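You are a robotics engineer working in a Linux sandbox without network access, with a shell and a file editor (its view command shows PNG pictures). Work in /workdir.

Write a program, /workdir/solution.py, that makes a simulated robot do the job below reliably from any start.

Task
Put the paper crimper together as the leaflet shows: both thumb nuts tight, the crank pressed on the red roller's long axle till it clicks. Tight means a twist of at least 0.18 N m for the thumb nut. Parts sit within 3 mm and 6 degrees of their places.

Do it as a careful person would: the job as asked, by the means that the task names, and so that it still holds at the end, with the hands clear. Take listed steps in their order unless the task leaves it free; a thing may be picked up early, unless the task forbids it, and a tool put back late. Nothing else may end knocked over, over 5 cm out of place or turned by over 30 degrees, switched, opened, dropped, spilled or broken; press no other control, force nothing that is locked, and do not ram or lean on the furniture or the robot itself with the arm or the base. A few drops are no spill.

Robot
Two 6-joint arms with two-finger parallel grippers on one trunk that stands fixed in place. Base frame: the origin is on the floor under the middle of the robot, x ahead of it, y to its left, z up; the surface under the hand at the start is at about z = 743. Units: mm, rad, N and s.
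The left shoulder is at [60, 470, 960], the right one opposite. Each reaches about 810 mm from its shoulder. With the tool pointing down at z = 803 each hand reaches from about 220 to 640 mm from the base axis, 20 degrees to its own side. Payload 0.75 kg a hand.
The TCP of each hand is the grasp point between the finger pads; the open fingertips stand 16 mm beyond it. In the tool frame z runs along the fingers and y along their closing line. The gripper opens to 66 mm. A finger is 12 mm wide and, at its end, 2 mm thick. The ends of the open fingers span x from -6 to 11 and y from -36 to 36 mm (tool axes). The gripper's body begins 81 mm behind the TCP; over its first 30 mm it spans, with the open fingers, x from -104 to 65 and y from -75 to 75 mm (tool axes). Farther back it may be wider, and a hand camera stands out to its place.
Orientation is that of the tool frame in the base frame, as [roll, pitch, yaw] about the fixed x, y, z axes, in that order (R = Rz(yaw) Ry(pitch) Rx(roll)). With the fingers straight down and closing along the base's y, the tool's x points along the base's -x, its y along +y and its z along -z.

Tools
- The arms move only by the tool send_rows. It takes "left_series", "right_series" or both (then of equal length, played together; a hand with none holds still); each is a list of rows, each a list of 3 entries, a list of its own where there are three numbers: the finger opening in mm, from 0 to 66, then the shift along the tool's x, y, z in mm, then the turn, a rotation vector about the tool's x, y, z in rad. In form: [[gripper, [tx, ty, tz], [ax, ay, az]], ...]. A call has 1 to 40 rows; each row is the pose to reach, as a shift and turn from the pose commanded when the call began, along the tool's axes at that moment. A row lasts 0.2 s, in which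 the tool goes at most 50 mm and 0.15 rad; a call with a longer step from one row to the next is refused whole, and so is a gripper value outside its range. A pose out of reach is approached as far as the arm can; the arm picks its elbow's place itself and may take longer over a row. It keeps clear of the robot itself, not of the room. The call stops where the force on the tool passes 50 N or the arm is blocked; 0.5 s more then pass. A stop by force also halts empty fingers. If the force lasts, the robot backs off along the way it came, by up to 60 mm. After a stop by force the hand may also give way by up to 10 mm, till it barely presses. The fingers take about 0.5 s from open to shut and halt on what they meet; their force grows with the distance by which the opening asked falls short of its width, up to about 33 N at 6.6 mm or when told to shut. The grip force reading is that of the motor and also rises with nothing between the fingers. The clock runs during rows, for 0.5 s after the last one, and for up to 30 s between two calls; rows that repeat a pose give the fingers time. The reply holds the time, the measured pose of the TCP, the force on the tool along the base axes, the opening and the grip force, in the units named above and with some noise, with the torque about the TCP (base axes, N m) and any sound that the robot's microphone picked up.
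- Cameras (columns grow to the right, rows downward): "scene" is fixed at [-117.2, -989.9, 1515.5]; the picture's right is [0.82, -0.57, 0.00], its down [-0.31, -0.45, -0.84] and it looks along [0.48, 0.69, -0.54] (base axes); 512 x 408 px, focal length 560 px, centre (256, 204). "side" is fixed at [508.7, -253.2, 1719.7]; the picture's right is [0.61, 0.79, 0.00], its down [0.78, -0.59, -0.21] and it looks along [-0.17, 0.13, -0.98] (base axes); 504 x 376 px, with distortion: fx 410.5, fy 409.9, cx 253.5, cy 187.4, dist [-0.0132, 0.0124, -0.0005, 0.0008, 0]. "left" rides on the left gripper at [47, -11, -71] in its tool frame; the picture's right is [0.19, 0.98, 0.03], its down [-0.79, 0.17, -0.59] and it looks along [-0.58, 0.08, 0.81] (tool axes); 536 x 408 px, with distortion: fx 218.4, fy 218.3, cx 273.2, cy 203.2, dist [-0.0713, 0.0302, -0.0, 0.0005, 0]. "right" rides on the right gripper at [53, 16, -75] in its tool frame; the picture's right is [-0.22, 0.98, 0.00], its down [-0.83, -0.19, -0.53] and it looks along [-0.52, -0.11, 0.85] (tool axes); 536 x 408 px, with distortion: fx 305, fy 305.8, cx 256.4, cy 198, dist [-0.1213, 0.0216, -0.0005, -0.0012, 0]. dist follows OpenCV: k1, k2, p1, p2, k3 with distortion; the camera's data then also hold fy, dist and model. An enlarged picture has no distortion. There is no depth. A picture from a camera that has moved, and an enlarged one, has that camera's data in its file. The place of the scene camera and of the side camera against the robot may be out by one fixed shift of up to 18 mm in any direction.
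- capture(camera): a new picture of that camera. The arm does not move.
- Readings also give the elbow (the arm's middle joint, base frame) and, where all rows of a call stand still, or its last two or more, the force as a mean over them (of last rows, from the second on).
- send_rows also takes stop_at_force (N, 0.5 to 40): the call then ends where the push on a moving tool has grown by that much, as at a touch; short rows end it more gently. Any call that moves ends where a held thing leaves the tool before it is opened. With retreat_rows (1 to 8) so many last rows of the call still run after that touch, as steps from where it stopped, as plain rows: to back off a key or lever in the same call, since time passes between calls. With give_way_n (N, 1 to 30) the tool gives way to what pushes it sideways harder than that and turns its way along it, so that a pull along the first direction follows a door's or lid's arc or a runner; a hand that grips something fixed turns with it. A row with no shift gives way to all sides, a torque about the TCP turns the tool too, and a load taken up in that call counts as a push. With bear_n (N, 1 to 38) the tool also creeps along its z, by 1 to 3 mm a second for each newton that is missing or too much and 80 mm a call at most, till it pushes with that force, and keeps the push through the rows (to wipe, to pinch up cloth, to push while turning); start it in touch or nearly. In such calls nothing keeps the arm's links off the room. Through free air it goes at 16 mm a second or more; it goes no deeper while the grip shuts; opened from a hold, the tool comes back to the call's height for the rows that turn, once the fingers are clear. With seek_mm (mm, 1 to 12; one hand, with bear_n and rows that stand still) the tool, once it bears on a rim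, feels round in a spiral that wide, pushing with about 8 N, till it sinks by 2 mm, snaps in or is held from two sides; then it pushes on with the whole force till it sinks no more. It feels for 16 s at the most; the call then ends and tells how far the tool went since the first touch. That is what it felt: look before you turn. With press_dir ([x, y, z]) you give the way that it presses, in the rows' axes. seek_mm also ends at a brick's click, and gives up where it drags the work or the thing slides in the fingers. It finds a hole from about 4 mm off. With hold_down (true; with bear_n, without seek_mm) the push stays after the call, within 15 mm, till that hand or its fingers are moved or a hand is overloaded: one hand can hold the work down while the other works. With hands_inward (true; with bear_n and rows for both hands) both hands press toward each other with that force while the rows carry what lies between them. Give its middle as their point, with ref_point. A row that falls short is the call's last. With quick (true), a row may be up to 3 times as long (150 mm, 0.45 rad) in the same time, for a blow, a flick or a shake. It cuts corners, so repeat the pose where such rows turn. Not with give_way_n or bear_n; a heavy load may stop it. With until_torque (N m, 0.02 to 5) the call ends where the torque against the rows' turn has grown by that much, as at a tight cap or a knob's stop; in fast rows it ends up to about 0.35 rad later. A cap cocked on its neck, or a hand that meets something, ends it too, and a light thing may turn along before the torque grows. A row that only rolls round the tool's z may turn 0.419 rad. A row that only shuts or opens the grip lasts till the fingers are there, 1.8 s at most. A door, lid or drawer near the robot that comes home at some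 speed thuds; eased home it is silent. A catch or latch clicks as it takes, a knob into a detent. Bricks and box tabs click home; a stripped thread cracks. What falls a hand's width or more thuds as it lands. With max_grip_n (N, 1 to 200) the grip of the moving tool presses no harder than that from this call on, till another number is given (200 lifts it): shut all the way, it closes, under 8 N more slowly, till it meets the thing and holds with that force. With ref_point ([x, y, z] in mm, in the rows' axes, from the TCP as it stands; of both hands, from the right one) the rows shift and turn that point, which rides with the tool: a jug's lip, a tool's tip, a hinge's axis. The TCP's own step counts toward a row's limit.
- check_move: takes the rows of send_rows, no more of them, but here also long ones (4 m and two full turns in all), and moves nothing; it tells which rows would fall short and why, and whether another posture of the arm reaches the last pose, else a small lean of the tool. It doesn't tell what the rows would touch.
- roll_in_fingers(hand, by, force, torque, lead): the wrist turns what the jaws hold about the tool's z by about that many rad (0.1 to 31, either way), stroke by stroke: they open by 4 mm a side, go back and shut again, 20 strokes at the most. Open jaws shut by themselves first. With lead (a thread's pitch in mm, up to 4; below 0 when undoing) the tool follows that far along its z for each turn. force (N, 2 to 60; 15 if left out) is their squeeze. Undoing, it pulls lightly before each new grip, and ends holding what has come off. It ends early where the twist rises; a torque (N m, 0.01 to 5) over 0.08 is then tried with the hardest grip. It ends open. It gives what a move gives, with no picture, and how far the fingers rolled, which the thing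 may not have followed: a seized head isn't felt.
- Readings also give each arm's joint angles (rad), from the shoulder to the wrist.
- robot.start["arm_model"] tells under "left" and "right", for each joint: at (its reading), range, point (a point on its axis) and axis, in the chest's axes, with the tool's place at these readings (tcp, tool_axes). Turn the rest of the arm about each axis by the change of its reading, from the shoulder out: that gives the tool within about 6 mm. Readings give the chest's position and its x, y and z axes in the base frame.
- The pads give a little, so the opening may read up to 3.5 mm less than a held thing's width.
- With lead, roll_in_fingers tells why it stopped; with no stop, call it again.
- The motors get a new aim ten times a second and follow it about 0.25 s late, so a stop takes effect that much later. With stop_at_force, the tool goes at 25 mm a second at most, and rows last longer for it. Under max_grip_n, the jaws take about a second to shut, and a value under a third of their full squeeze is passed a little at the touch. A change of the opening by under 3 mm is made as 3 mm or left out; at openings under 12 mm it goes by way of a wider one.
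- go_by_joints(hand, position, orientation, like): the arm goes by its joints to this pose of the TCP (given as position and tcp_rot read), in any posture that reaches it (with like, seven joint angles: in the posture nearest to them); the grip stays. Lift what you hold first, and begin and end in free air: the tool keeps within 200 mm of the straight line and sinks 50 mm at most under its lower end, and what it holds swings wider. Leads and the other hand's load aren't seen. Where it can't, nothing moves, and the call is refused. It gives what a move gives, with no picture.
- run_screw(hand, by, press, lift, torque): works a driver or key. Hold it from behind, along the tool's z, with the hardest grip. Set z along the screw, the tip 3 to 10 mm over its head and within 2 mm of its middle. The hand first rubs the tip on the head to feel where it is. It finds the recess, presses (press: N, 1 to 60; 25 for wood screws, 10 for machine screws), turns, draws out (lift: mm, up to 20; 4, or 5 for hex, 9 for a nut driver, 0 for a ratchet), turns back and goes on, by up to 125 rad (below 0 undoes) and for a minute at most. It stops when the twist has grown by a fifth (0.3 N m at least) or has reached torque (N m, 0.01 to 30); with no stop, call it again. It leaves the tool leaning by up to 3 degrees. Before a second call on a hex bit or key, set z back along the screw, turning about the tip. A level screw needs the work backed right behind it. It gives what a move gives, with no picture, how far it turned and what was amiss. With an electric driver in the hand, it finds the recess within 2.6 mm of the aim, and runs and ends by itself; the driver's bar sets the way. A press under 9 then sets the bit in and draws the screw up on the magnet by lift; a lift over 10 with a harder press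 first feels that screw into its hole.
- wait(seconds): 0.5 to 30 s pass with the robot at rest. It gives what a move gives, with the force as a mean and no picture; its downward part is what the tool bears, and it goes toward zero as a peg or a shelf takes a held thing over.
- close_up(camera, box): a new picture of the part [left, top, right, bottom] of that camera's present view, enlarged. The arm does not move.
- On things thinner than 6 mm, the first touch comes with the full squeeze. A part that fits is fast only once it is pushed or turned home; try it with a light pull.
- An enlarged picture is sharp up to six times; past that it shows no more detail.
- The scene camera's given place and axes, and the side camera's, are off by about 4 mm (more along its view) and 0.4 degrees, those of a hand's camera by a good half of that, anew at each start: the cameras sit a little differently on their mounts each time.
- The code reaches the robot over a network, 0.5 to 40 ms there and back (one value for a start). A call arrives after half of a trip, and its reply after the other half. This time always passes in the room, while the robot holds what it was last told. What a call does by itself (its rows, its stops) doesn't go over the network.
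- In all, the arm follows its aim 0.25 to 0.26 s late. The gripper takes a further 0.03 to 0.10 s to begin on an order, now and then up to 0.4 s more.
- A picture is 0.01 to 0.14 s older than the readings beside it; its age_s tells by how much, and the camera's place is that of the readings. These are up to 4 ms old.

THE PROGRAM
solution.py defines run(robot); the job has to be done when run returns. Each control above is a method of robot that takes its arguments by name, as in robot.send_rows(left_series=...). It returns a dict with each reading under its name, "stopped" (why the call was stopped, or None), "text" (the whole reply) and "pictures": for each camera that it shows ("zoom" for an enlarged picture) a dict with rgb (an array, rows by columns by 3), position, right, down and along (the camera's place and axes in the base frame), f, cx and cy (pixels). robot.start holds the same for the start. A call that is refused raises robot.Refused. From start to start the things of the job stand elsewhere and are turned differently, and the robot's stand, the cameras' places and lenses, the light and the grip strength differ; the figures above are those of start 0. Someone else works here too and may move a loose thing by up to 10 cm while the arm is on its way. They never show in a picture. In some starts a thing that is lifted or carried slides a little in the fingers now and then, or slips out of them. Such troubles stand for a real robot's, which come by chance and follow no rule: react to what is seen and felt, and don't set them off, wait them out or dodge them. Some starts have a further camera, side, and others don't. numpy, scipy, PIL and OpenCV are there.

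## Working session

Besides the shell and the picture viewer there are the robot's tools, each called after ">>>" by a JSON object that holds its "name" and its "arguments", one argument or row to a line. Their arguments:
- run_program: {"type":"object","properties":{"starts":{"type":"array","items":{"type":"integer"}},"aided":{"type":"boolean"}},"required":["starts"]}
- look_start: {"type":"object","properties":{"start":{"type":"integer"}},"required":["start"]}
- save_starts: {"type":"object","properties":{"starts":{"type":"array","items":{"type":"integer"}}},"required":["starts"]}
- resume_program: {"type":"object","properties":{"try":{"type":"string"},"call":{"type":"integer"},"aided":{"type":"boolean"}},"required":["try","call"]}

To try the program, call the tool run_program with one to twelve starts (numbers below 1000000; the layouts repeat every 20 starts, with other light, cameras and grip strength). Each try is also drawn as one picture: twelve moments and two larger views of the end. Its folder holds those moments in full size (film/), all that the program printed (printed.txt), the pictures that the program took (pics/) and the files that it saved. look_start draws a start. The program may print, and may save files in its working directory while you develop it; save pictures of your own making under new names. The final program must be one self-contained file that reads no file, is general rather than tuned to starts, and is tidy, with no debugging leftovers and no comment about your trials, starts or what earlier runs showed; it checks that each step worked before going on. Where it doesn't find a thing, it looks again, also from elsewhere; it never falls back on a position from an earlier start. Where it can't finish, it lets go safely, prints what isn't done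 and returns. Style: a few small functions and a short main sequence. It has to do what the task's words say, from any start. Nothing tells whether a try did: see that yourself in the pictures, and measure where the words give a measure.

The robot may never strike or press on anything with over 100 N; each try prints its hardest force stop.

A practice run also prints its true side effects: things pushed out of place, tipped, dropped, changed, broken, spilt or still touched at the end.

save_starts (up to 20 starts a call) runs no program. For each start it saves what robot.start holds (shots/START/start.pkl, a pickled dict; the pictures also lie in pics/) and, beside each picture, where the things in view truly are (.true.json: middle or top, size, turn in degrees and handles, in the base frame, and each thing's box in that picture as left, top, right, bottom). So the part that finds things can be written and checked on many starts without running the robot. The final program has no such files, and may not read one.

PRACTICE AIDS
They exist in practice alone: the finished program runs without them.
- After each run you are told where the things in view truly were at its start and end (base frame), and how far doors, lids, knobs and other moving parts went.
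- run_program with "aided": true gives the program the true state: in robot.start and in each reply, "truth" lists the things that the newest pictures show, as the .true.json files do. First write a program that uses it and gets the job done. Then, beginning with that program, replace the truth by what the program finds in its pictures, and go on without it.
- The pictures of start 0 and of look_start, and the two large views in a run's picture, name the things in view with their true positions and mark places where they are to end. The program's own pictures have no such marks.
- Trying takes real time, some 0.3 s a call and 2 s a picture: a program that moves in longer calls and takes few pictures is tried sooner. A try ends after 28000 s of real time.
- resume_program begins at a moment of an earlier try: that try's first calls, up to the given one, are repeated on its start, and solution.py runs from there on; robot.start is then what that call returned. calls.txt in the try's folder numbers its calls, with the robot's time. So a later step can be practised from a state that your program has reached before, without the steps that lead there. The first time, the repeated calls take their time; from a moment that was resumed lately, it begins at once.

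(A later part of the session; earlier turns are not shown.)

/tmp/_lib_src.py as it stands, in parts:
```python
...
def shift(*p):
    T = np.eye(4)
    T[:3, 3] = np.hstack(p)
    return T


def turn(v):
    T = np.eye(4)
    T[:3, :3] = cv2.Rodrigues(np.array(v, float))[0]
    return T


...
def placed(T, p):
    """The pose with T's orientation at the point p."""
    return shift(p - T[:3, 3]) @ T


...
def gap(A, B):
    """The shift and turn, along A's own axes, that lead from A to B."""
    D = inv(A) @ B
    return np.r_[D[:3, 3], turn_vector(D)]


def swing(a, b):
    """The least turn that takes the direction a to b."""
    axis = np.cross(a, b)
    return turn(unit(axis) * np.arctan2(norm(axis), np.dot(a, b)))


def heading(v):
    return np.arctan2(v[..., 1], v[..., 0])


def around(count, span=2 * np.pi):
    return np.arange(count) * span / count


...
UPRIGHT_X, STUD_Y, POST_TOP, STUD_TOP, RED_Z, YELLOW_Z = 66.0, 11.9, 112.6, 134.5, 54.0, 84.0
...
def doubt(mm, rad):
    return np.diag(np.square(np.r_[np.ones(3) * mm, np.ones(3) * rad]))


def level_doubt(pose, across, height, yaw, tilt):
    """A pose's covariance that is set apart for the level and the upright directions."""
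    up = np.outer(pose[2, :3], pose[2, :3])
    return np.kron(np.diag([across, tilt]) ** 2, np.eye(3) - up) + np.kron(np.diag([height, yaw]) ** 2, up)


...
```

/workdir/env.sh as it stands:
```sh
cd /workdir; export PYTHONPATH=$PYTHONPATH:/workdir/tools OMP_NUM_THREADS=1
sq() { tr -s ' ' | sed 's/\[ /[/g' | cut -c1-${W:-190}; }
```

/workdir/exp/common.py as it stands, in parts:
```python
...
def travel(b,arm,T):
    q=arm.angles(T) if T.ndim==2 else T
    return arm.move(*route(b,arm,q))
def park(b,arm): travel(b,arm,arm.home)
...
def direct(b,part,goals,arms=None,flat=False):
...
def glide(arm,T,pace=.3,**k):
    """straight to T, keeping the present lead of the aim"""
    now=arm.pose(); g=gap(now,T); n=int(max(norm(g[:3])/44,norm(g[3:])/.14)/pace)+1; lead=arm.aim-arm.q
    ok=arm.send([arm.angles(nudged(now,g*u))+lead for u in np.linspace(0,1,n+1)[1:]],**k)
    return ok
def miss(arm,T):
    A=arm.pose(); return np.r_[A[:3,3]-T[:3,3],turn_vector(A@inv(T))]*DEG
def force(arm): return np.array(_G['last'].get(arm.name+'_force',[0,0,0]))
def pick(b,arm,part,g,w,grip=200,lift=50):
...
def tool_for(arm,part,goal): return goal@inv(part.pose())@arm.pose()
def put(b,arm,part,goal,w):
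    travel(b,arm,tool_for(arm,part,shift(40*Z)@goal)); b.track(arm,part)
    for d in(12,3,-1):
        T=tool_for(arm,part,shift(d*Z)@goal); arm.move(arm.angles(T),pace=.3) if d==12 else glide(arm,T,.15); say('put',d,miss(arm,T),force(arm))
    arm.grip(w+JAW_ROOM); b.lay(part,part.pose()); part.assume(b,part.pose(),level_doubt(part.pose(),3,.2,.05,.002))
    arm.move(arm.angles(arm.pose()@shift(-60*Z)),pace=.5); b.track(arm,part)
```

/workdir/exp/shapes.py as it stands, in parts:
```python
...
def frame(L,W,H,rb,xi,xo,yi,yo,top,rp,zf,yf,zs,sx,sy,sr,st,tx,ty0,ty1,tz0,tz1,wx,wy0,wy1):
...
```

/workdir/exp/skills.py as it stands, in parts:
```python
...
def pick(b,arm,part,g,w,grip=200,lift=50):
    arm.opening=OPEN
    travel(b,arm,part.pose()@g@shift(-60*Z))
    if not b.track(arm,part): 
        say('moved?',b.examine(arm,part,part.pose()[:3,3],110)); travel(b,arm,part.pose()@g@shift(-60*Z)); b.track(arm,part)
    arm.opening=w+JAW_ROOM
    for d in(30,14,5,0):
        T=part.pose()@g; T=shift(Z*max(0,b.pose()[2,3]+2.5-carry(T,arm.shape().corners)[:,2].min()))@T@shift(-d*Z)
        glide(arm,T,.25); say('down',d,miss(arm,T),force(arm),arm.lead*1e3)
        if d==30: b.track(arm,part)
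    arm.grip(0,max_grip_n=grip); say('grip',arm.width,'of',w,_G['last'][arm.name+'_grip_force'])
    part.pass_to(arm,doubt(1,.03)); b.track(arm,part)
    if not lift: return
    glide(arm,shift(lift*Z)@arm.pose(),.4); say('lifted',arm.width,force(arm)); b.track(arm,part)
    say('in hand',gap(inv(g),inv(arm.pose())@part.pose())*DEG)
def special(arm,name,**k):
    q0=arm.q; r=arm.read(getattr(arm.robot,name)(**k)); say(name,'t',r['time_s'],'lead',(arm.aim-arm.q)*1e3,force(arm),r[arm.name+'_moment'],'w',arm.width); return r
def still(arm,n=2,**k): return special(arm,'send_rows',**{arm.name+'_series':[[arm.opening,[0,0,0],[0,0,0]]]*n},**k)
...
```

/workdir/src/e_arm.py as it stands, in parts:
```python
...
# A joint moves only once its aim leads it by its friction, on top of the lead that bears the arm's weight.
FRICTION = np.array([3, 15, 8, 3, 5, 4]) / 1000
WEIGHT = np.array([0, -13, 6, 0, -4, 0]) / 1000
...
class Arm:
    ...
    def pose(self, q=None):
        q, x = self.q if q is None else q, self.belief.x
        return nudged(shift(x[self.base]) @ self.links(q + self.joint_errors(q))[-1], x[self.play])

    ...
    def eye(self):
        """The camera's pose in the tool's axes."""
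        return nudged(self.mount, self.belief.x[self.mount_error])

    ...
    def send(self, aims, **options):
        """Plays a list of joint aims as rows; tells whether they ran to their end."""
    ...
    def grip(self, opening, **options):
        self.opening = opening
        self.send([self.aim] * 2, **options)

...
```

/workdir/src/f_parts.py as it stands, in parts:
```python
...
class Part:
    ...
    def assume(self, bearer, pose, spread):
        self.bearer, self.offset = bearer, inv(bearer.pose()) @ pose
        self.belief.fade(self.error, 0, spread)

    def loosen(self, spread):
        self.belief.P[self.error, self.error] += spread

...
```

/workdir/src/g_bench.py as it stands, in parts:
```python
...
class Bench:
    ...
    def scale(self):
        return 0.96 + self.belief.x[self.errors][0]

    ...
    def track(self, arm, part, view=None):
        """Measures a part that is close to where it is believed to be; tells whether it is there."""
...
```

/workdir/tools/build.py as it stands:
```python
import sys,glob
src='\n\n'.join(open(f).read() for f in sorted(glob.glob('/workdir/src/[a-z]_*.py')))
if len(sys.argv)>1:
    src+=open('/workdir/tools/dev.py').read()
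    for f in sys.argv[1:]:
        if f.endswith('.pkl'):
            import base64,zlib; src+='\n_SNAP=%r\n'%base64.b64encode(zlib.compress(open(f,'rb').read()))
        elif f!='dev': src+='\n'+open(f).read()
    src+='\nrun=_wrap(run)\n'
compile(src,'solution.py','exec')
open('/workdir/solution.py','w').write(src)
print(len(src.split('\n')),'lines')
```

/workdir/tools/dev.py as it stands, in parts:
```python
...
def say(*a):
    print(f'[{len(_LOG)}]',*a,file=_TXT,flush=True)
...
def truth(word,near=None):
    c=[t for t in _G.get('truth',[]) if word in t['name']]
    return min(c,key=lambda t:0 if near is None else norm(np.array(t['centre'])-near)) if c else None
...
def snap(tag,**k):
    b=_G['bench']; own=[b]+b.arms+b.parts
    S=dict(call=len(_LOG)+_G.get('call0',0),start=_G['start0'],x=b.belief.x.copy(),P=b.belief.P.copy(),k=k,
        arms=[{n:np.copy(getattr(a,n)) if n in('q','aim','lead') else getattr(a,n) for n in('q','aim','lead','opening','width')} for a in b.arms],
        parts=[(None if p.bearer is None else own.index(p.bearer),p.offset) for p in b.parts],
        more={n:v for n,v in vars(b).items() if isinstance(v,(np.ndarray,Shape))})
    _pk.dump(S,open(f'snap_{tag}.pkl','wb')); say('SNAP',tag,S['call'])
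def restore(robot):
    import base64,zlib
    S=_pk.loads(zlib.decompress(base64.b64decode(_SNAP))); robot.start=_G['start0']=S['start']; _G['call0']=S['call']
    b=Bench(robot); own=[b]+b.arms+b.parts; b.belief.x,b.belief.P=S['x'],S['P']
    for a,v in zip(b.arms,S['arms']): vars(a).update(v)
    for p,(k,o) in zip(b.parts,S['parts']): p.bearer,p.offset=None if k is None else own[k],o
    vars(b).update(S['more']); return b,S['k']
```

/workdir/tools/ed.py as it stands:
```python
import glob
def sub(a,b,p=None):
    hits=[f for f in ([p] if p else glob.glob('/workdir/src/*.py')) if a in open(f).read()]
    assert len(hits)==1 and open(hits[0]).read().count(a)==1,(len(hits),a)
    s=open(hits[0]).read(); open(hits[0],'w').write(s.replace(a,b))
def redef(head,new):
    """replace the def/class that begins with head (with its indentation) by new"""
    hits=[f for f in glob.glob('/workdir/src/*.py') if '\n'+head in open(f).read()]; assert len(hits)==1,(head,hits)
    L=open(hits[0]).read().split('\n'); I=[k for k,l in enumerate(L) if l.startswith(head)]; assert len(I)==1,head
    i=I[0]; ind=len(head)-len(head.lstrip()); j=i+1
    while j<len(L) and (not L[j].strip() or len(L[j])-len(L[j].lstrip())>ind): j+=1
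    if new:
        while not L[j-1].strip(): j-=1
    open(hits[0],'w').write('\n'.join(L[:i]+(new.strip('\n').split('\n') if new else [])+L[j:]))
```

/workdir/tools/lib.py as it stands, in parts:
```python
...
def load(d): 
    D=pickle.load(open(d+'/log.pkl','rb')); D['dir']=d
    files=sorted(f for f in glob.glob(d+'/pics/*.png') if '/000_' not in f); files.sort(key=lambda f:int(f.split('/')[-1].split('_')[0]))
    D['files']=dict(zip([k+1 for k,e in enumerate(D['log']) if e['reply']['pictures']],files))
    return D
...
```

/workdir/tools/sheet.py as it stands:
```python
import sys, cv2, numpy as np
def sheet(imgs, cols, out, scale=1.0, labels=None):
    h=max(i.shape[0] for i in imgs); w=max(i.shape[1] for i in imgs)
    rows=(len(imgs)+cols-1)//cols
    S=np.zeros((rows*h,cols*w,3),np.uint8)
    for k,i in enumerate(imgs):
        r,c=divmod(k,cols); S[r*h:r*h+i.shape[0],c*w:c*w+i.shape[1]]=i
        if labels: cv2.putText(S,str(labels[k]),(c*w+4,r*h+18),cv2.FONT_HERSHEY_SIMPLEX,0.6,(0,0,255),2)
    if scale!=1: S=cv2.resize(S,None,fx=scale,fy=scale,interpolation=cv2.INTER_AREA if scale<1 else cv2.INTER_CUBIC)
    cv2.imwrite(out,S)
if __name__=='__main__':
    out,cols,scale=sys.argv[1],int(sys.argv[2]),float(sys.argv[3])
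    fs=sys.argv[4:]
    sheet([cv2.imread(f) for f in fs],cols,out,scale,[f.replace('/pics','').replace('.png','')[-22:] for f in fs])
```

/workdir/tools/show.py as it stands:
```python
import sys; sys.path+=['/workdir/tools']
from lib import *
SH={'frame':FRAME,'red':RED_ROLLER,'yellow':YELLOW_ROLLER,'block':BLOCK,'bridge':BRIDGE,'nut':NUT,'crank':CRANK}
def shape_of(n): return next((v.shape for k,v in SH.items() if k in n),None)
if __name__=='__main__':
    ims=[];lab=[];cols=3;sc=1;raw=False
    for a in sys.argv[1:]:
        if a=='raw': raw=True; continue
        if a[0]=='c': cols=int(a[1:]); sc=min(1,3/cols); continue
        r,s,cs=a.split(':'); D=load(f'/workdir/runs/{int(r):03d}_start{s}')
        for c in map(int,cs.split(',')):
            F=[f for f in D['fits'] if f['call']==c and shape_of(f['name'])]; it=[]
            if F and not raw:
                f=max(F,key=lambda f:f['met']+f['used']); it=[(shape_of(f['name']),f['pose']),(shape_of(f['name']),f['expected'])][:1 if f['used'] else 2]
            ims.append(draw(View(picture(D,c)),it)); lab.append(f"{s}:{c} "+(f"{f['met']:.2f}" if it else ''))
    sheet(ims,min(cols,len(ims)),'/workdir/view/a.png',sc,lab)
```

```bash
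. /workdir/env.sh; tools/lg 13 47 | awk -F'[][]' '$2>=46' | grep -v "saw.*chi [0-9] " | sed 's/\(\.[0-9]\)[0-9]\+/\1/g'
```

```text
[46] SNAP frame 46
[46] plan red roller left cost 1.9 room [20. -0.9] [-0.9 0.9 1.2 0.1 1.3 -2.7] [-0.9 1.1 0.7 -0.1 1.1 0.6]
[48] saw red roller met 0.7 shown 0.8 chi 31 off [3.5 0.3 -4.1 -3.5 -5.6 -0.1] s 0.9
[49] down 30 [-0.4 -1.6 1.8 -0.5 -0. -0.0] [5.4 -6.4 -2.2] [0.4 -10.0 5.6 3.3 -2.6 -1.8]
[51] down 14 [-0.3 -0.0 0.5 -0.2 -0.1 0.0] [0.3 -0.9 2.4] [0.5 -7.6 2.7 3.6 0.1 -1.4]
[52] down 5 [-0.2 -0.2 0.1 -0.0 -0.0 0.0] [-0.3 -1.5 2.3] [0.6 -6.7 1.5 3.8 1.6 -1. ]
[53] down 0 [-0.0 -0.1 0.1 -0.0 -0.0 0.1 ] [1.3 -0.3 2.1] [0.7 -5.8 0.5 3.8 3. -0.6]
[54] grip 27.2 of 28.2 33.3
[56] lifted 27.2 [0.6 -1.6 -4.8]
[57] in hand [0.1 0.1 -0.0 0.0 0.2 0.0]
[61] at 78.9 [1.3 -0.7 75.0 0.1 -0.5 -0.0] [-0.2 1. 1.5] [-0.3 -15.9 10.4 4.4 -6.9 -4.3]
[62] at 70.9 [-0.4 1.0 71.0 0.0 -0.3 -0.0] [7.4 -11.1 0. ] [1.4 -17.0 15.2 3.8 -12.0 -3.5]
[63] saw frame met 0.8 shown 0.2 chi 10 off [0.4 0.4 -0.4 -0.0 0.0 -0.0] s 0.9
[65] at 65.9 [0.1 -0.7 63.9 -0.0 -0.3 0.0] [7.7 -11.8 -1.2] [1.5 -18.3 20.1 1.0 -14.9 -2.3]
[66] at 62.9 [0.7 0.2 59.1 0.2 -0.1 0.2 ] [8. -11.7 -1.5] [1.4 -19.8 15.3 2.2 -10.7 -1.5]
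[67] at 61.9 [1.2 0.3 60.1 0.2 -0.2 -0.2 ] [3.1 -5.6 -3.8] [1.2 -20.1 14.3 2.5 -12.7 -4.1]
[68] at 61.9 [-0.2 -0.7 61.0 -0.1 0.0 -0.1] [1.6 -2. -2.9] [1.1 -20.6 15.8 1.9 -11.8 -5.4]
[69] at 61.9 [1.8 1.2 58.4 0.2 -0.4 0.3] [9.7 -12.5 -2. ] [1.5 -20.3 9.3 1.4 -11.5 -0.7]
[70] in 57.9 [0.2 -1.8 59.2 -0.2 0.2 0.4] [-10.3 13.5 -1. ]
[71] in 52.9 [-0.0 -1.9 58.2 -0.2 0.3 0.5] [0.5 1.7 7.1]
[72] send_rows the left tool went since the first touch: [-0.8, -1.2, -45.9]|stopped in row 2 (left hand): it sank and bears again, or is held from two sides; the commanded pose is now the m
[72] send_rows t 103.5 lead [2.2 -41.8 -53.2 -5.2 105.6 -13.4] [-2.2 2.9 1.7] [0.0, -0.2, 0.0] w 27.2
[72] sought [-1.1 -1.0 12.3 -1.0 0.4 -0.1]
[73] saw red roller met 0.6 shown 0.2 chi 35 off [-0.1 0.0 0.4 2.1 0.6 0.1] s 0.9
[74] seen [-0.8 -0.4 11.9 -0.0 0.6 -0.1]
[76] up [2.8 1.4 -41.4 -0.2 -0.8 0.2]
[76] resync [-1.6 16.3 -150.0 -2.5 156.8 -21.6]
[77] MISSED frame by left met 0.3 shown 0.7
[78] MISSED red roller by left met 0.2 shown 0.6
[78] released red roller [-0. 0. 0. 0. 0. 0.]
[78] plan yellow roller left cost 0.6 room [20. 6.9] [-0.6 0.7 1.5 -0.1 0.7 0.7] [-1.0 1.0 0.8 0.0 1. 0.5]
[80] saw yellow roller met 0.7 shown 0.9 chi 15 off [0.7 -1.5 -3.4 -1.9 2.0 -0.8] s 0.9
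[81] down 30 [0.4 -2. 8.9 -0.9 -0.8 -0.0] [0.9 0.1 3.3] [2.2 -6.4 5.1 6.6 -8.9 -4.1]
[83] down 14 [1.4 -0.8 4.7 -0.4 -0.4 -0.2] [-3.8 3.5 2.8] [1.1 -0.2 4.9 10.5 -9. -10.3]
[84] down 5 [1.9 -0.7 0.8 -0.2 -0.4 -0.2] [-4.5 3.7 2.4] [0.0 -0.1 6. 11.2 -5.4 -12.0]
[85] down 0 [0.9 -0.8 1.2 -0.2 -0.2 -0.2] [-3.7 1.8 2.6] [-0.1 0.8 6.7 11.7 -4.0 -13.8]
[86] grip 27.2 of 28.3 32.8
[88] lifted 27.2 [0.5 -0.3 -4.3]
[89] in hand [1.2 0.2 -1.9 0.2 0.6 0.1]
[93] at 50.8 [1.1 -1.9 47.6 -0.6 -0.5 0.7] [-6.3 8.7 -0.5] [1.5 -0.4 3.0 1.1 -2.6 -4.2]
[94] at 42.8 [1.0 0. 39.9 0.0 -0.4 0.1 ] [0.3 -2.5 2.8] [1.8 -2.6 2.1 -1.4 -3.2 -2.5]
[97] at 37.8 [0.5 -0.5 36.9 -0.1 -0.2 0.1] [0.1 -1.1 2.3] [1.8 -3.6 2.4 -4.4 -3.7 -0.4]
[98] at 34.8 [0.8 -0.1 34.1 0.0 -0.4 -0.0] [-1.8 1.7 1.6] [1.9 -6. 3.6 -5.7 -5.3 -0.7]
[99] at 33.8 [-0.2 0.6 33.2 0.1 0.0 0.0] [7.2 -12.6 -1.2] [1.9 -6.1 3.0 -3.9 -4.9 -0.6]
[100] at 33.8 [0.5 -0.2 34.2 -0.0 -0.3 -0.0] [-1.4 1.1 -4.1] [2.0 -6.4 6.2 -6.4 -9.5 -0.6 ]
[101] at 33.8 [0.0 0.4 32.2 0.1 -0.0 -0.0] [7.7 -12.3 -1.6] [1.9 -6.7 5.4 -4.9 -8.8 -1.1]
[102] in 29.8 [0.1 0.7 29.7 0.1 -0.0 -0.0] [-1.8 2.3 2.8]
[103] in 24.8 [-0.4 -0.1 26.1 0.0 0.1 -0.1] [0.9 -0.6 2.7]
[104] in 19.8 [-0.4 -0.0 21.1 0.0 0.1 -0.0] [0.7 0.5 2. ]
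[105] in 7.8 [-0.4 0.2 9.0 0.0 0.2 -0.0] [0.3 0.2 2. ]
[106] in -3 [-0.5 -0.4 1.3 -0.0 0.2 -0.0] [0.7 -0.3 7.8]
[107] saw yellow roller met 0.7 shown 0.5 chi 30 off [-0.3 -0.0 -0.0 3.8 -0.3 0.0] s 0.9
[108] seen [0.2 -0.0 1.0 0.0 0.6 0.2]
[110] up [0.6 -0.5 0.8 -0.1 0.0 0.2]
[110] resync [-0.3 -17.1 -1.6 -2.8 2.9 8.0]
[112] saw yellow roller met 0.8 shown 0.6 chi 11 off [0.7 -0.3 1.7 -0.0 -0.1 -0.0] s 0.9
[112] released yellow roller [0.1 -0.1 0.8 0. -0.0 -0.0]
[112] SNAP rollers 112
[112] plan first block right cost 4.9 room [20. 2.1] [0.3 0.9 1.4 1.1 0.9 0.9] [1.0 0.6 1.6 -1.0 0.7 -1.2]
[116] down 30 [-4.5 4.4 -0.2 0.4 0.4 0.2] [2. 0.2 2.2] [-5.6 -12.8 1.3 -7.3 -5.4 2.3]
[118] down 14 [-0.1 2.2 0.2 0.2 0.0 -0.1] [-4.2 -2.1 2.5] [-7.7 -13.8 1.9 -12.2 -5.0 2.9]
[119] down 5 [-0.4 1.3 0.1 0.4 0.0 -0.1 ] [-4.9 -2.4 2.5] [-8.3 -14.6 1.1 -18.7 -5.8 6.7]
[120] down 0 [0.5 0.1 0.9 -0.1 -0.0 -0.1] [-4.3 -2.1 3. ] [-9.1 -12.9 1.7 -16.0 -4.6 2.1]
[121] grip 16.5 of 17.4 33.2
[123] lifted 16.5 [-0.1 0. -4.5]
[124] in hand [-0.0 0.3 -1.2 -0.6 -0.6 -0.0]
[128] at 43.0 [0.2 -2.5 45.6 -0.0 -0.8 0.1] [1.4 1.5 2.7] [-3.7 -9.4 1.0 -10.2 -1.3 -1.1]
[129] at 35.0 [0.1 -0.7 35.7 0.0 -0.1 0.0] [0.4 -0.4 2.7] [-2.0 -8.5 1.9 -12.2 -0.7 1.6]
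[132] at 30.0 [0.6 0.0 31.1 0.1 -0.0 0.1] [-0.7 1. 3.2] [-1.8 -7.0 3.6 -16.9 0.1 8.6]
[133] at 27.0 [0.9 -0.0 27.4 0.2 0.0 0.1] [-0.2 1.7 2.2] [-1.7 -7.1 4.4 -21.8 0.6 15.7]
[134] at 26.0 [0.1 -0.3 26. -0.3 -0.2 -0.0] [0.7 1.8 3.2] [-2.2 -7.5 2.6 -14.7 0.8 6.7]
[135] in 22.0 [-0.3 -0.2 20.1 0.3 0.1 0.0] [-2.8 -4.1 1.3]
[136] in 17.0 [1.0 -0.2 17.0 -0.1 -0.1 0.2] [-0.4 1. 2.9]
[137] in 12.0 [0.0 -0.2 12.6 -0.1 -0.2 -0.0] [0.7 0.7 2.3]
[138] in 0.0 [0.1 -0.5 0.5 -0.0 -0.2 -0.1] [-1.2 0.8 3.1]
[139] in -3 [0.2 -0.4 -1.6 -0.1 -0.1 -0.1 ] [-2.2 -3.6 6.2]
[140] MISSED first block by right met 0.0 shown 0.0
[141] seen [0.3 -0.6 -2.0 -0.1 0.0 -0.1]
[143] up [0.6 0.2 3.5 0.1 -0.5 0.2]
[143] resync [-0.4 -8.4 -9.3 11.2 5.4 -5.7]
[145] released first block [0.3 -0.1 0.1 -0.0 0.1 0.0]
[145] plan second block right cost 0.7 room [16.2 2.5] [0.6 1.0 1.0 -0.2 0.9 1.0] [1.0 1.0 0.7 -0.2 1.2 1.1 ]
[148] down 30 [-3.3 -0.4 -4.6 -0.1 0.8 -0.2] [-6.4 -4.5 1.1] [-3.0 -10.9 1.9 -19.0 -1.6 5.6]
[150] down 14 [-0.6 0.3 -2.0 -0.1 0.3 0.1 ] [-6.6 -5.4 2.3] [-3.2 -14.3 4.7 -21.5 -4.2 8.3]
[151] down 5 [-0.3 -0.1 -0.9 0. 0.2 -0.3] [-7.3 -5.5 2.4] [-2.8 -16.4 7.2 -23.7 -7.4 6.5]
[152] down 0 [1.3 1.4 1.3 0.2 -0.4 0.1] [-2.7 -2.8 3.1] [-3.0 -15.7 7.8 -21.9 -3.6 6.0]
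[153] grip 16.5 of 17.4 32.8
[155] lifted 16.5 [0.1 0.1 -5.9]
[156] in hand [-0.1 1.2 -1.2 0.7 -0.5 0.8]
[160] at 43.0 [0.0 -2.7 47.0 -0.6 0.2 -0.4] [-8.1 -11.4 -2.9] [-1.3 -18.7 15.1 -20.6 -11.1 1.5]
[161] at 35.0 [1.1 -0.9 34.6 -0.2 -0.0 -0.3] [8.8 14. 0.2] [-0.8 -19.2 17.5 -18.1 -10.7 -1.4]
[164] at 30.0 [1.0 1.4 27.3 -0.0 0.3 0.1 ] [6.1 9.4 -0.5] [-1.7 -19.8 15.9 -17.4 -10.0 -1.6 ]
[165] at 27.0 [0.3 0.3 27.3 -0.0 0.3 -0.0] [4. 6.7 -2.2] [-1.3 -20.4 17.1 -16.7 -11.6 -1.3]
[166] at 26.0 [1.2 1.4 24.4 -0.0 -0.1 0.0] [6.6 10.9 -1.2] [-1.3 -16.8 7.1 -16.7 -3.7 -2.2]
[167] in 22.0 [0.5 0.3 24.4 -0.1 0.3 -0.1] [-7.3 -12.3 -2.2]
[168] in 17.0 [1.9 -0.3 20.7 -0.3 -0.0 0.0] [1.9 0.7 3.2]
[169] send_rows the right tool went since the first touch: [-1.1, -2.9, -18.9]|stopped in row 2 (right hand): it sank and bears again, or is held from two sides; the commanded pose is now th
[169] send_rows t 209.5 lead [2.9 11.2 -76.5 -9.4 85.3 -5.2] [-1. -3.1 3.9] [0.0, 0.0, 0.0] w 16.5
[169] sought [-0.6 -0.2 -1.9 -0.5 -0.7 0.6 ]
[171] saw frame met 0.7 shown 0.5 chi 18 off [-0.9 0.2 -0.1 -0.0 0. 0.2] s 0.9
[171] seen [-0.0 -0.7 -2.0 -0.4 -0.7 0.3]
[173] up [0.8 -2.9 -18.2 0.5 -0.9 0.8]
[173] resync [1.8 50.0 -136.4 12.3 115.7 -12. ]
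[175] released second block [-0.0 0.5 -0.0 -0.0 -0.0 -0.0]
[175] SNAP blocks 175
[175] plan bridge right cost 1.5 room [20. 11.9] [0.3 1.2 0.5 0.2 1.3 -1.5] [0.8 0.7 1.1 0.2 1.0 -0.8]
[177] saw bridge met 0.8 shown 0.9 chi 13 off [1.0 1.9 3.5 0.8 -2.5 1.2] s 0.9
[178] down 30 [-3.0 -0.6 -0.3 0.8 0.0 -0.4] [-11.8 -3.5 1.1] [1.2 -2.2 -2.1 -26.7 14.1 2.7]
[180] down 14 [-5.7 0.0 -6.8 -0.0 1.3 0.0] [-12.1 -4.1 1. ] [0.8 -3.9 -13.7 -31.0 14.0 3.5]
[181] down 5 [-1.8 0.4 -2.3 0.0 0.2 -0.1] [-2.5 -0.6 2.1] [0.1 -2.2 -22.1 -32.5 18.9 3.1]
[182] down 0 [-1.3 -0.7 -1.5 0.0 0.2 0.0] [-12.5 -4.5 1.2] [0.3 -1.0 -27.9 -32.9 20.8 5.2]
[183] grip 37.0 of 37.6 32.5
[185] lifted 37.0 [4.5 2.4 -5.4]
[186] in hand [0.4 0.2 1.5 -0.3 -0.2 -0.0]
[188] saw bridge met 0.8 shown 0.7 chi 30 off [-0. 0.1 0.4 0.4 0.5 -0.2] s 0.9
[189] MISSED frame by right met 0.0 shown 0.0
[190] at 40.7 [0.3 -4.9 49.4 -0.8 -0.3 0.1] [8.9 9.4 -2.6] [1.2 -1.5 -18.7 -26.2 8.9 5.4]
[191] at 32.7 [0.6 -2.5 37.3 -0.4 -0.3 0.0] [0.7 0.5 1.6] [2.6 0.2 -13.0 -25.7 6.9 6.7 ]
[194] at 27.7 [0.3 -1.0 29.7 -0.0 -0.1 -0.1] [1.7 -0.3 1.1] [3.2 0.4 -9.2 -25.9 4.1 5.9]
[195] at 24.7 [0.3 -0.4 24.6 -0.0 -0.0 -0.2 ] [0.5 0.5 1.8] [3.2 -0.0 -8.5 -25.9 5.0 5.4 ]
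[196] in 19.7 [-0.1 -0.2 19.9 -0.1 -0.0 -0.0] [0.5 -0.3 2. ]
[197] in 14.7 [-0.3 -0.0 15.0 -0.1 -0.0 -0.0] [1.5 0. 1.9]
[198] in 9.7 [0.0 -0.0 9.8 -0.0 -0.0 -0. ] [1.3 0.1 0.7]
[199] in -2.3 [0.1 -0.2 0.8 -0.2 -0.1 -0.1] [1.3 0.2 7.7]
[200] in -3 [0.2 -0.2 0.8 -0.2 -0.1 -0.0] [0.8 -1.5 7.6]
[202] seen [0.8 -0.6 0.6 -0.0 -0.0 0.0]
[204] up [-0. -0.7 1.5 -0.2 -0.1 -0.0]
[204] resync [-1.0 -13.5 -4.0 2.7 -2.0 -0.5]
[206] saw bridge met 0.6 shown 0.7 chi 14 off [1.0 -0.7 0.4 -0.0 -0.0 -0.0] s 0.9
[206] released bridge [0.6 -0.6 0.4 -0.0 -0.0 -0.0]
[206] SNAP bridge 206
[206] plan second nut right cost 0.0 room [12.5 2.3] [0.7 0.6 1.6 -0. 0.8 -0.8] [0.7 0.7 1.1 0.0 1.2 -0.2]
[208] MISSED second nut by right met 0.2 shown 1.0
[209] moved? True
[212] down 30 [-1.1 2.5 1.9 0.7 0.1 0.3] [1.1 0.7 1.6] [2.5 2.9 -8.8 -34.8 6.0 14.4]
[214] down 14 [-0.4 1.2 0.3 0.1 0.1 -0.2] [1.1 1.1 2.6] [2.3 2.5 -7.2 -37.5 4.5 13.0]
[215] down 5 [-0.2 0.4 0.4 0.0 -0.2 0.2] [0.7 1. 2.4] [1.8 3.9 -8.6 -35.3 6.5 12.9]
[216] down 0 [0.3 2.3 0.3 0.0 0.0 0.2] [-4.4 -2.1 2.7] [1.2 1.8 -3.5 -36.3 3.4 13.3]
[217] grip 23.4 of 24.4 33.2
[219] lifted 23.4 [0.2 0.7 -5.1]
[220] in hand [-0.1 -2.2 -1.3 -0.2 -1.1 -2.4]
[224] at 33.2 [-3.7 -3.3 32.0 -0.2 0.4 -0.7] [0.3 0.2 2.7] [4.6 3.2 -6.0 -30.7 4.7 8.7 ]
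[225] at 25.2 [-0.6 -0.4 24.5 -0.2 0.4 -0.2] [0.8 1.5 3. ] [3.2 1.8 -4.9 -29.0 3.2 6.9]
[228] at 20.2 [-1.3 -1.6 20.5 -0.1 0.3 -0.2 ] [0.7 1.1 2.6] [4.3 0.8 -2.5 -25.6 0.6 5.1]
[229] at 17.2 [-0.4 0.8 14.2 0.2 -0.0 0.0] [2.9 2.9 0.3] [4.5 0.2 -7.4 -27.9 5.1 7.0]
[230] at 16.2 [-0.8 -0.2 16.2 -0.1 0.2 -0.4] [-2.5 -1.7 -2.5] [4.1 0.2 -7.6 -24.4 4.1 0.9]
[231] at 16.2 [0.2 -1.1 16.2 -0.3 -0.1 0.0] [-1.3 -2. -0.1] [4.2 0.5 -8.0 -23.2 8.4 1.5]
[232] at 16.2 [0.1 0.8 17.9 0.1 0.1 -0.0] [-6.9 -6.8 -1.3] [3.8 0.6 -4.7 -23.6 2.7 0.4]
[233] in 12.2 [-0.5 -1.1 11.7 -0.0 -0.1 0.1 ] [1.5 1.4 2.4]
[234] in 7.2 [0.1 -0.6 8.1 -0.0 -0.1 0.1] [0.9 0.7 2.6]
[235] in 2.2 [-0.2 -0.6 5.4 -0.1 -0.1 0.0] [2.2 1.4 12.8]
[236] in -3 [-0.2 -0.8 5.3 -0.3 -0.5 0.0] [0.6 -0.5 16.7]
[238] seen [-0.0 -0.5 5.1 -0.1 -0.4 1.3]
[238] SNAP nut 238
[239] turned [-0.2 -0.4 4.8 -1.4 -1. -55.4] [0.9 -0.8 11.3] [-0.1, 0.2, 0.0]
[240] turned [-0.2 -0.4 4.7 -2.0 -1.2 -113.1] [-0.7 -3. 11.1] [-0.0, 0.1, 0.0]
[241] turned [-0.4 -0.7 4.4 -2.6 -0.8 -170.1] [0.3 -2.2 13. ] [-0.1, -0.1, 0.0]
[242] turned [-0.5 -0.9 4.0 1.9 0.1 132.2] [-0.2 -2.2 16. ] [-0.2, 0.2, 0.0]
[243] roll_in_fingers fingers rolled: 4.9|strokes: 4
[243] roll_in_fingers t 342.2 lead [18.4 9.8 34.7 -42.2 -38.6 -486.3] [5.4 5.1 0.3] [-0.1, 0.0, 0.0] w 65.7
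[243] rolled [2.1 -1.0 3.0 2.4 -1.4 103.0]
[244] saw frame met 0.8 shown 0.1 chi 14 off [0.2 -1.0 -0.7 -0.1 -0.0 0.3] s 0.9
[245] roll_in_fingers fingers rolled: 4.2|strokes: 4
[245] roll_in_fingers t 413.2 lead [24.4 -4.4 68.9 -55.2 -63.5 -444.9] [3.3 3.8 1.2] [-0.0, -0.0, 0.0] w 65.9
[245] rolled [4.1 -2.9 6.1 2.8 -2.4 104.8]
[247] roll_in_fingers fingers rolled: 4.1|strokes: 4
[247] roll_in_fingers t 492.0 lead [34.5 -8.4 39.3 -73.3 -26.8 -557.0] [6.4 6.5 3.9] [-0.1, 0.2, 0.0] w 65.9
[247] rolled [1.7 -0.6 -4.2 2.6 -3.5 96.3]
[249] roll_in_fingers fingers rolled: 2.0|strokes: 4
[249] roll_in_fingers t 567.4 lead [43.2 -9.7 47.1 -94.8 -36.5 -488.5] [2. 3.3 1.1] [-0.0, 0.0, 0.0] w 65.7
[249] rolled [1.9 -0.7 -1.9 2.6 -5. 99.7 ]
[250] saw frame met 0.8 shown 0.2 chi 11 off [-0.6 -0.6 -0.6 -0.1 0.0 -0.0] s 0.9
[250] cpu 22.3
```

```bash
. /workdir/env.sh; python - <<'E'
from lib import *
D=load('runs/013_start47')
for c in(242,243,245,249): 
    r=D['log'][c-1]['reply']; print(c,[l for l in r['text'].split('\n') if not l.startswith(('left','chest','truth'))],r['stopped'],[ (t['centre'],t['turn_deg']) if 'turn_deg' in t else t for t in r.get('truth',[]) if 'nut' in t['name']][:0])
for c in range(236,251):
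    r=D['log'][c-1]['reply']
    if r.get('truth'): print(c,[{k:v for k,v in t.items() if k not in('size','box','name')} for t in r['truth'] if 'nut' in t['name'] or 'bridge' in t['name']])
E
python tools/show.py 13:47:226,237,244,246,250,208 raw
```

```text
242 ['time_s: 273.3', 'right_position: [405.9, -119.3, 894.4]', 'right_tcp_rot: [-3.117, -0.002, 1.833]', 'right_force: [-0.2, -2.2, 16.0]', 'right_moment: [-0.2, 0.29, 0.05]', 'right_gripper_width: 23.4', 'right_grip_force: 33.0', 'right_joint angles: [0.787, 0.56, 0.0, 1.309, 0.016, 1.292, 2.091]', 'right_elbow: [208.1, -321.1, 1182.0]', "right joints allow a turn about the tool's z of: [0.873, -5.061]"] None []
243 ['time_s: 342.2', 'right_position: [405.3, -116.5, 893.6]', 'right_tcp_rot: [-3.091, 0.016, 1.325]', 'right_force: [5.4, 5.1, 0.3]', 'right_mean force: [5.03, 5.27, 1.55]', 'right_moment: [-0.16, 0.08, 0.01]', 'right_gripper_width: 65.7', 'right_grip_force: 0.2', 'right_joint angles: [0.782, 0.579, 0.0, 1.279, 0.037, 1.321, 2.588]', 'right_elbow: [212.2, -319.1, 1177.8]', 'fingers rolled: 4.922', 'strokes: 4'] None []
245 ['time_s: 413.2', 'right_position: [408.3, -114.1, 896.4]', 'right_tcp_rot: [-3.077, 0.011, 1.358]', 'right_force: [3.3, 3.8, 1.2]', 'right_mean force: [3.64, 3.42, 1.09]', 'right_moment: [-0.04, -0.06, 0.02]', 'right_gripper_width: 65.9', 'right_grip_force: 0.0', 'right_joint angles: [0.777, 0.595, 0.0, 1.244, 0.051, 1.347, 2.548]', 'right_elbow: [214.8, -317.8, 1174.7]', 'fingers rolled: 4.206', 'strokes: 4'] None []
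249 ['time_s: 567.4', 'right_position: [409.0, -115.9, 887.9]', 'right_tcp_rot: [-3.045, -0.005, 1.283]', 'right_force: [2.0, 3.3, 1.1]', 'right_mean force: [2.87, 2.78, 1.72]', 'right_moment: [-0.03, 0.01, 0.04]', 'right_gripper_width: 65.7', 'right_grip_force: 0.1', 'right_joint angles: [0.757, 0.599, 0.0, 1.267, 0.089, 1.318, 2.592]', 'right_elbow: [218.9, -320.0, 1173.9]', 'fingers rolled: 2.007', 'strokes: 4'] None []
236 [{'centre': [394.0, -51.0, 867.0], 'yaw': 90.0, 'tilt': 0, 'foot_top_z': [863.0, 871.0]}, {'centre': [590.0, -108.0, 763.0], 'yaw': -47.0, 'tilt': 0, 'foot_top_z': [756.0, 769.0]}, {'centre': [405.0, -114.0, 882.0], 'yaw': -86.0, 'tilt': 0, 'foot_top_z': [876.0, 889.0]}]
237 [{'centre': [394.0, -51.0, 867.0], 'yaw': 90.0, 'tilt': 0, 'foot_top_z': [863.0, 871.0]}, {'centre': [590.0, -108.0, 763.0], 'yaw': -47.0, 'tilt': 0, 'foot_top_z': [756.0, 769.0]}, {'centre': [405.0, -114.0, 882.0], 'yaw': -86.0, 'tilt': 0, 'foot_top_z': [876.0, 889.0]}]
238 [{'centre': [394.0, -51.0, 867.0], 'yaw': 90.0, 'tilt': 0, 'foot_top_z': [863.0, 871.0]}, {'centre': [590.0, -108.0, 763.0], 'yaw': -47.0, 'tilt': 0, 'foot_top_z': [756.0, 769.0]}, {'centre': [405.0, -114.0, 882.0], 'yaw': -86.0, 'tilt': 0, 'foot_top_z': [876.0, 889.0]}]
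239 [{'centre': [394.0, -51.0, 867.0], 'yaw': 90.0, 'tilt': 0, 'foot_top_z': [863.0, 871.0]}, {'centre': [590.0, -108.0, 763.0], 'yaw': -47.0, 'tilt': 0, 'foot_top_z': [756.0, 769.0]}, {'centre': [405.0, -114.0, 882.0], 'yaw': -143.0, 'tilt': 0, 'foot_top_z': [875.0, 889.0]}]
240 [{'centre': [394.0, -51.0, 867.0], 'yaw': 90.0, 'tilt': 0, 'foot_top_z': [863.0, 871.0]}, {'centre': [590.0, -108.0, 763.0], 'yaw': -47.0, 'tilt': 0, 'foot_top_z': [756.0, 769.0]}, {'centre': [405.0, -114.0, 882.0], 'yaw': 159.0, 'tilt': 0, 'foot_top_z': [875.0, 889.0]}]
241 [{'centre': [394.0, -51.0, 867.0], 'yaw': 90.0, 'tilt': 0, 'foot_top_z': [863.0, 871.0]}, {'centre': [590.0, -108.0, 763.0], 'yaw': -47.0, 'tilt': 0, 'foot_top_z': [756.0, 769.0]}, {'centre': [405.0, -114.0, 882.0], 'yaw': 102.0, 'tilt': 0, 'foot_top_z': [875.0, 888.0]}]
242 [{'centre': [394.0, -51.0, 867.0], 'yaw': 90.0, 'tilt': 0, 'foot_top_z': [863.0, 871.0]}, {'centre': [590.0, -108.0, 763.0], 'yaw': -47.0, 'tilt': 0, 'foot_top_z': [756.0, 769.0]}, {'centre': [405.0, -114.0, 882.0], 'yaw': 44.0, 'tilt': 0, 'foot_top_z': [875.0, 888.0]}]
243 [{'centre': [394.0, -51.0, 867.0], 'yaw': 91.0, 'tilt': 0, 'foot_top_z': [863.0, 871.0]}, {'centre': [590.0, -108.0, 763.0], 'yaw': -47.0, 'tilt': 0, 'foot_top_z': [756.0, 769.0]}, {'centre': [406.0, -114.0, 881.0], 'yaw': 122.0, 'tilt': 0, 'foot_top_z': [874.0, 887.0]}]
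244 [{'centre': [394.0, -51.0, 867.0], 'yaw': 91.0, 'tilt': 0, 'foot_top_z': [863.0, 871.0]}, {'centre': [590.0, -108.0, 763.0], 'yaw': -47.0, 'tilt': 0, 'foot_top_z': [756.0, 769.0]}, {'centre': [406.0, -114.0, 881.0], 'yaw': 122.0, 'tilt': 0, 'foot_top_z': [874.0, 887.0]}]
245 [{'centre': [396.0, -51.0, 867.0], 'yaw': 91.0, 'tilt': 0, 'foot_top_z': [863.0, 871.0]}, {'centre': [590.0, -108.0, 763.0], 'yaw': -47.0, 'tilt': 0, 'foot_top_z': [756.0, 769.0]}, {'centre': [409.0, -113.0, 880.0], 'yaw': -118.0, 'tilt': 0, 'foot_top_z': [874.0, 887.0]}]
246 [{'centre': [396.0, -51.0, 867.0], 'yaw': 91.0, 'tilt': 0, 'foot_top_z': [863.0, 871.0]}, {'centre': [590.0, -108.0, 763.0], 'yaw': -47.0, 'tilt': 0, 'foot_top_z': [756.0, 769.0]}, {'centre': [409.0, -113.0, 880.0], 'yaw': -118.0, 'tilt': 0, 'foot_top_z': [874.0, 887.0]}]
247 [{'centre': [396.0, -52.0, 867.0], 'yaw': 91.0, 'tilt': 0, 'foot_top_z': [863.0, 871.0]}, {'centre': [590.0, -108.0, 763.0], 'yaw': -47.0, 'tilt': 0, 'foot_top_z': [756.0, 769.0]}, {'centre': [408.0, -113.0, 880.0], 'yaw': 4.0, 'tilt': 0, 'foot_top_z': [873.0, 886.0]}]
248 [{'centre': [396.0, -52.0, 867.0], 'yaw': 91.0, 'tilt': 0, 'foot_top_z': [863.0, 871.0]}, {'centre': [590.0, -108.0, 763.0], 'yaw': -47.0, 'tilt': 0, 'foot_top_z': [756.0, 769.0]}, {'centre': [408.0, -113.0, 880.0], 'yaw': 4.0, 'tilt': 0, 'foot_top_z': [873.0, 886.0]}]
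249 [{'centre': [396.0, -51.0, 867.0], 'yaw': 91.0, 'tilt': 0, 'foot_top_z': [863.0, 871.0]}, {'centre': [590.0, -108.0, 763.0], 'yaw': -47.0, 'tilt': 0, 'foot_top_z': [756.0, 769.0]}, {'centre': [409.0, -113.0, 879.0], 'yaw': -119.0, 'tilt': 0, 'foot_top_z': [873.0, 886.0]}]
250 [{'centre': [396.0, -51.0, 867.0], 'yaw': 91.0, 'tilt': 0, 'foot_top_z': [863.0, 871.0]}, {'centre': [590.0, -108.0, 763.0], 'yaw': -47.0, 'tilt': 0, 'foot_top_z': [756.0, 769.0]}, {'centre': [409.0, -113.0, 879.0], 'yaw': -119.0, 'tilt': 0, 'foot_top_z': [873.0, 886.0]}]
```

View /workdir/view/a.png

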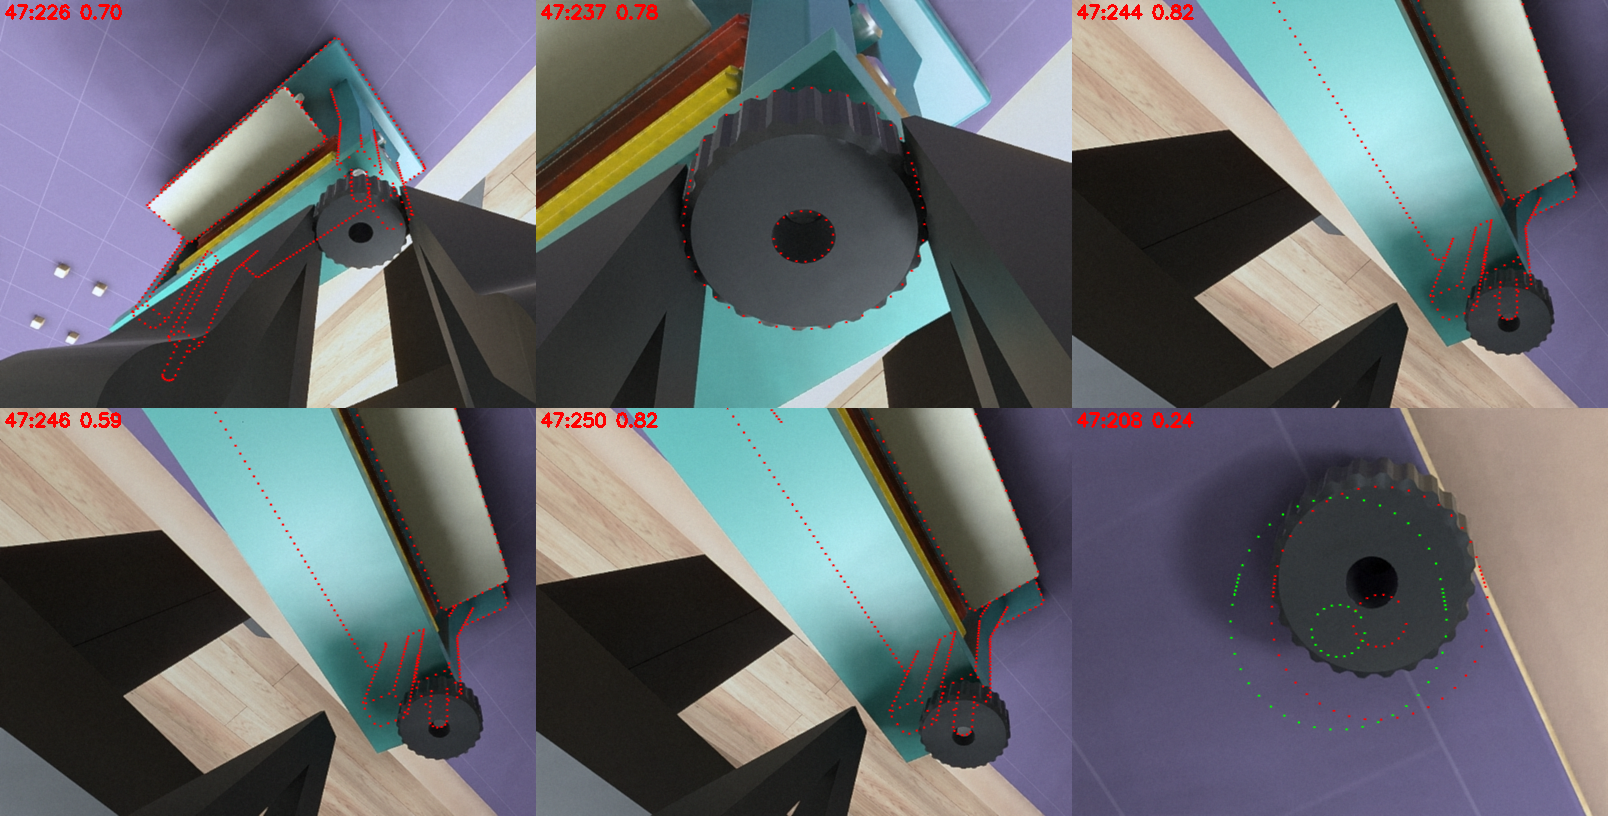

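```bash
. /workdir/env.sh; python - <<'E'
from ed import *
sub("""say(name,'t',r['time_s'],'lead',(arm.aim-arm.q)*1e3,force(arm),r[arm.name+'_moment'],'w',arm.width); return r""","""say(name,'t',r['time_s'],force(arm),'w',arm.width)
    if r['stopped']: arm.aim=arm.q.copy()
    return r""",'exp/skills.py')
sub("say('down',d,miss(arm,T),force(arm),arm.lead*1e3)","d or say('down',d,miss(arm,T),force(arm),arm.lead*1e3)",'exp/skills.py')
sub("FRICTION = np.array([3, 15, 8, 3, 5, 4]) / 1000","FRICTION = np.array([2.6, 14, 6, 2.6, 3.5, 3.5]) / 1000")
E
cat > exp/e8.py <<'E'
E6=np.eye(6)[5]
def mz(arm): return _G['last'][arm.name+'_moment'][2]
def tr(word,p): t=truth(word,p); return t['centre'],t['yaw']
def roll(arm,by,step=.41,**k): return arm.send([arm.aim+u*E6 for u in np.linspace(0,by,int(abs(by)/step)+2)[1:]],**k)
def crank(b):
    s=b.scale(); F=b.frame.pose(); arm=b.left; p=b.crank
    seats=[shift(88,0,RED_Z)@turn(a*X) for a in around(24)]
    goals=[F@placed(T,T[:3,3]*s) for T in seats]
    try: direct(b,p,goals,[arm])
    except Exception:
        P=p.pose(); yaw=heading(P[:3,0]); to=placed(turn((1.9-yaw)*Z)@P,np.array([440,260,P[2,3]]))
        _,g,w,_=direct(b,p,[to],[arm]); pick(b,arm,p,g,w); put(b,arm,p,to,w)
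    _,g,w,goal=direct(b,p,goals,[arm]); seat=inv(F)@goal; pick(b,arm,p,g,w)
    goal=lambda h: b.frame.pose()@shift(h*X)@seat
    err=lambda: gap(b.frame.pose()@placed(np.eye(4),seat[:3,3]),p.pose()@inv(placed(seat,0*Z)))*DEG
    travel(b,arm,tool_for(arm,p,goal(55))); b.track(arm,p); b.track(arm,b.frame); b.red.loosen(doubt(1,.003)); b.track(arm,b.red)
    for h in(38,28,22,19):
        glide(arm,tool_for(arm,p,goal(h)),.15); say('at',h,err(),force(arm))
        if h==28: b.track(arm,p); b.track(arm,b.frame); b.track(arm,b.red)
    snap('crank',seat=seat)
    for h in(15,11,7,3,-1,-6,-12,-20):
        glide(arm,tool_for(arm,p,goal(h)),.1,free=False); say('in',h,err(),force(arm),tr('crank',0*Z),tr('frame',0*Z),tr('red',0*Z))
        if 'click' in _G['last']['text']: break
    b.track(arm,p); b.track(arm,b.frame)
def run(robot):
    b,k=restore(robot); arm=getattr(b,k['arm']); nut=b.parts[k['nut']]; p=nut.pose()[:3,3]
    arm.send([arm.aim+(0,.002,0,0,0,0)],stop_at_force=.5)
    for n in range(12):
        done=roll(arm,2.4-arm.aim[5],until_torque=.12); say('stroke',n,arm.q[5],mz(arm),force(arm),tr('nut',p),tr('frame',p),_G['last']['time_s'])
        arm.grip(38)
        if n==0: nut.assume(b.frame,b.frame.pose()@shift(4*Z)@k['seat'],level_doubt(np.eye(4),.1,2,0,.001)); arm.lead=arm.aim-arm.q
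        roll(arm,-2.4-arm.aim[5]); nut.loosen(level_doubt(np.eye(4),0,1,0,0)); b.track(arm,nut); say('gap',gap(b.frame.pose()@k['seat'],nut.pose())[:3])
        T=placed(swing(arm.pose()[:3,2],-Z)@arm.pose(),nut.pose()[:3,3]+12*Z); say('miss',miss(arm,T))
        if norm(miss(arm,T)[:3])>1.2: glide(arm,T); say('miss',miss(arm,T))
        arm.grip(0)
        if not done: break
    for n in range(14):
        roll(arm,.1,.05); say('tighten',arm.q[5],arm.aim[5]-arm.q[5],mz(arm),tr('nut',p),tr('frame',p))
    for n in range(8):
        roll(arm,-.04,.02); say('undo',arm.q[5],arm.aim[5]-arm.q[5],mz(arm),tr('nut',p),tr('frame',p))
    roll(arm,1,.04,until_torque=.3); say('again',mz(arm),tr('nut',p))
    arm.grip(45); glide(arm,shift(50*Z)@arm.pose(),.4); b.frame.loosen(level_doubt(np.eye(4),20,0,.3,0)); b.track(arm,b.frame); park(b,arm); snap('nuts')
    b.left.lead=WEIGHT.copy()
    crank(b)
E
python tools/build.py exp/common.py exp/skills.py exp/e8.py runs/013_start47/snap_nut.pkl
```

```text
1118 lines
```

>>> {"name": "resume_program", "arguments": {
  "try": "013_start47",
  "call": 238,
  "aided": true
}}

```text
start 47: the program ran to its end; ended at 408 s after 106 calls; force stops 0; side effects: crimper lower is still touched; crimper crank is still touched; picture: runs/014_start47/film.png
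truly, at the start (base frame, mm): crimper frame middle [525.0, 29.0, 820.0], turned 91.0 degrees; red fluted roller middle [338.0, 153.0, 770.0], turned 20.0 degrees; yellow fluted roller middle [418.0, 184.0, 770.0], turned 14.0 degrees; bearing block middle [449.0, -179.0, 768.0], turned -170.0 degrees; bearing block middle [522.0, -150.0, 768.0], turned -101.0 degrees; top bridge middle [595.0, -228.0, 767.0], turned 109.0 degrees; thumb nut middle [590.0, -108.0, 763.0], turned -47.0 degrees; thumb nut middle [366.0, -192.0, 763.0], turned -155.0 degrees; hand crank middle [523.0, 211.0, 765.0], turned -128.0 degrees; purple project board middle [475.0, -35.0, 756.0], turned -75.0 degrees
truly, at the end (base frame, mm): crimper frame middle [397.0, -69.0, 820.0], turned 75.0 degrees; red fluted roller middle [399.0, -61.0, 807.0], turned -15.0 degrees; yellow fluted roller middle [397.0, -70.0, 835.0], turned -15.0 degrees; bearing block middle [381.0, -130.0, 850.0], turned 75.0 degrees; bearing block middle [413.0, -9.0, 850.0], turned -105.0 degrees; top bridge middle [398.0, -69.0, 867.0], turned 75.0 degrees; thumb nut middle [590.0, -108.0, 763.0], turned -47.0 degrees; thumb nut middle [392.0, -132.0, 877.0], turned -78.0 degrees; hand crank middle [413.0, 41.0, 805.0], turned 168.0 degrees; purple project board middle [475.0, -35.0, 756.0], turned -75.0 degrees; crimper leaflet middle [820.0, -67.0, 880.0], turned -76.0 degrees
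```

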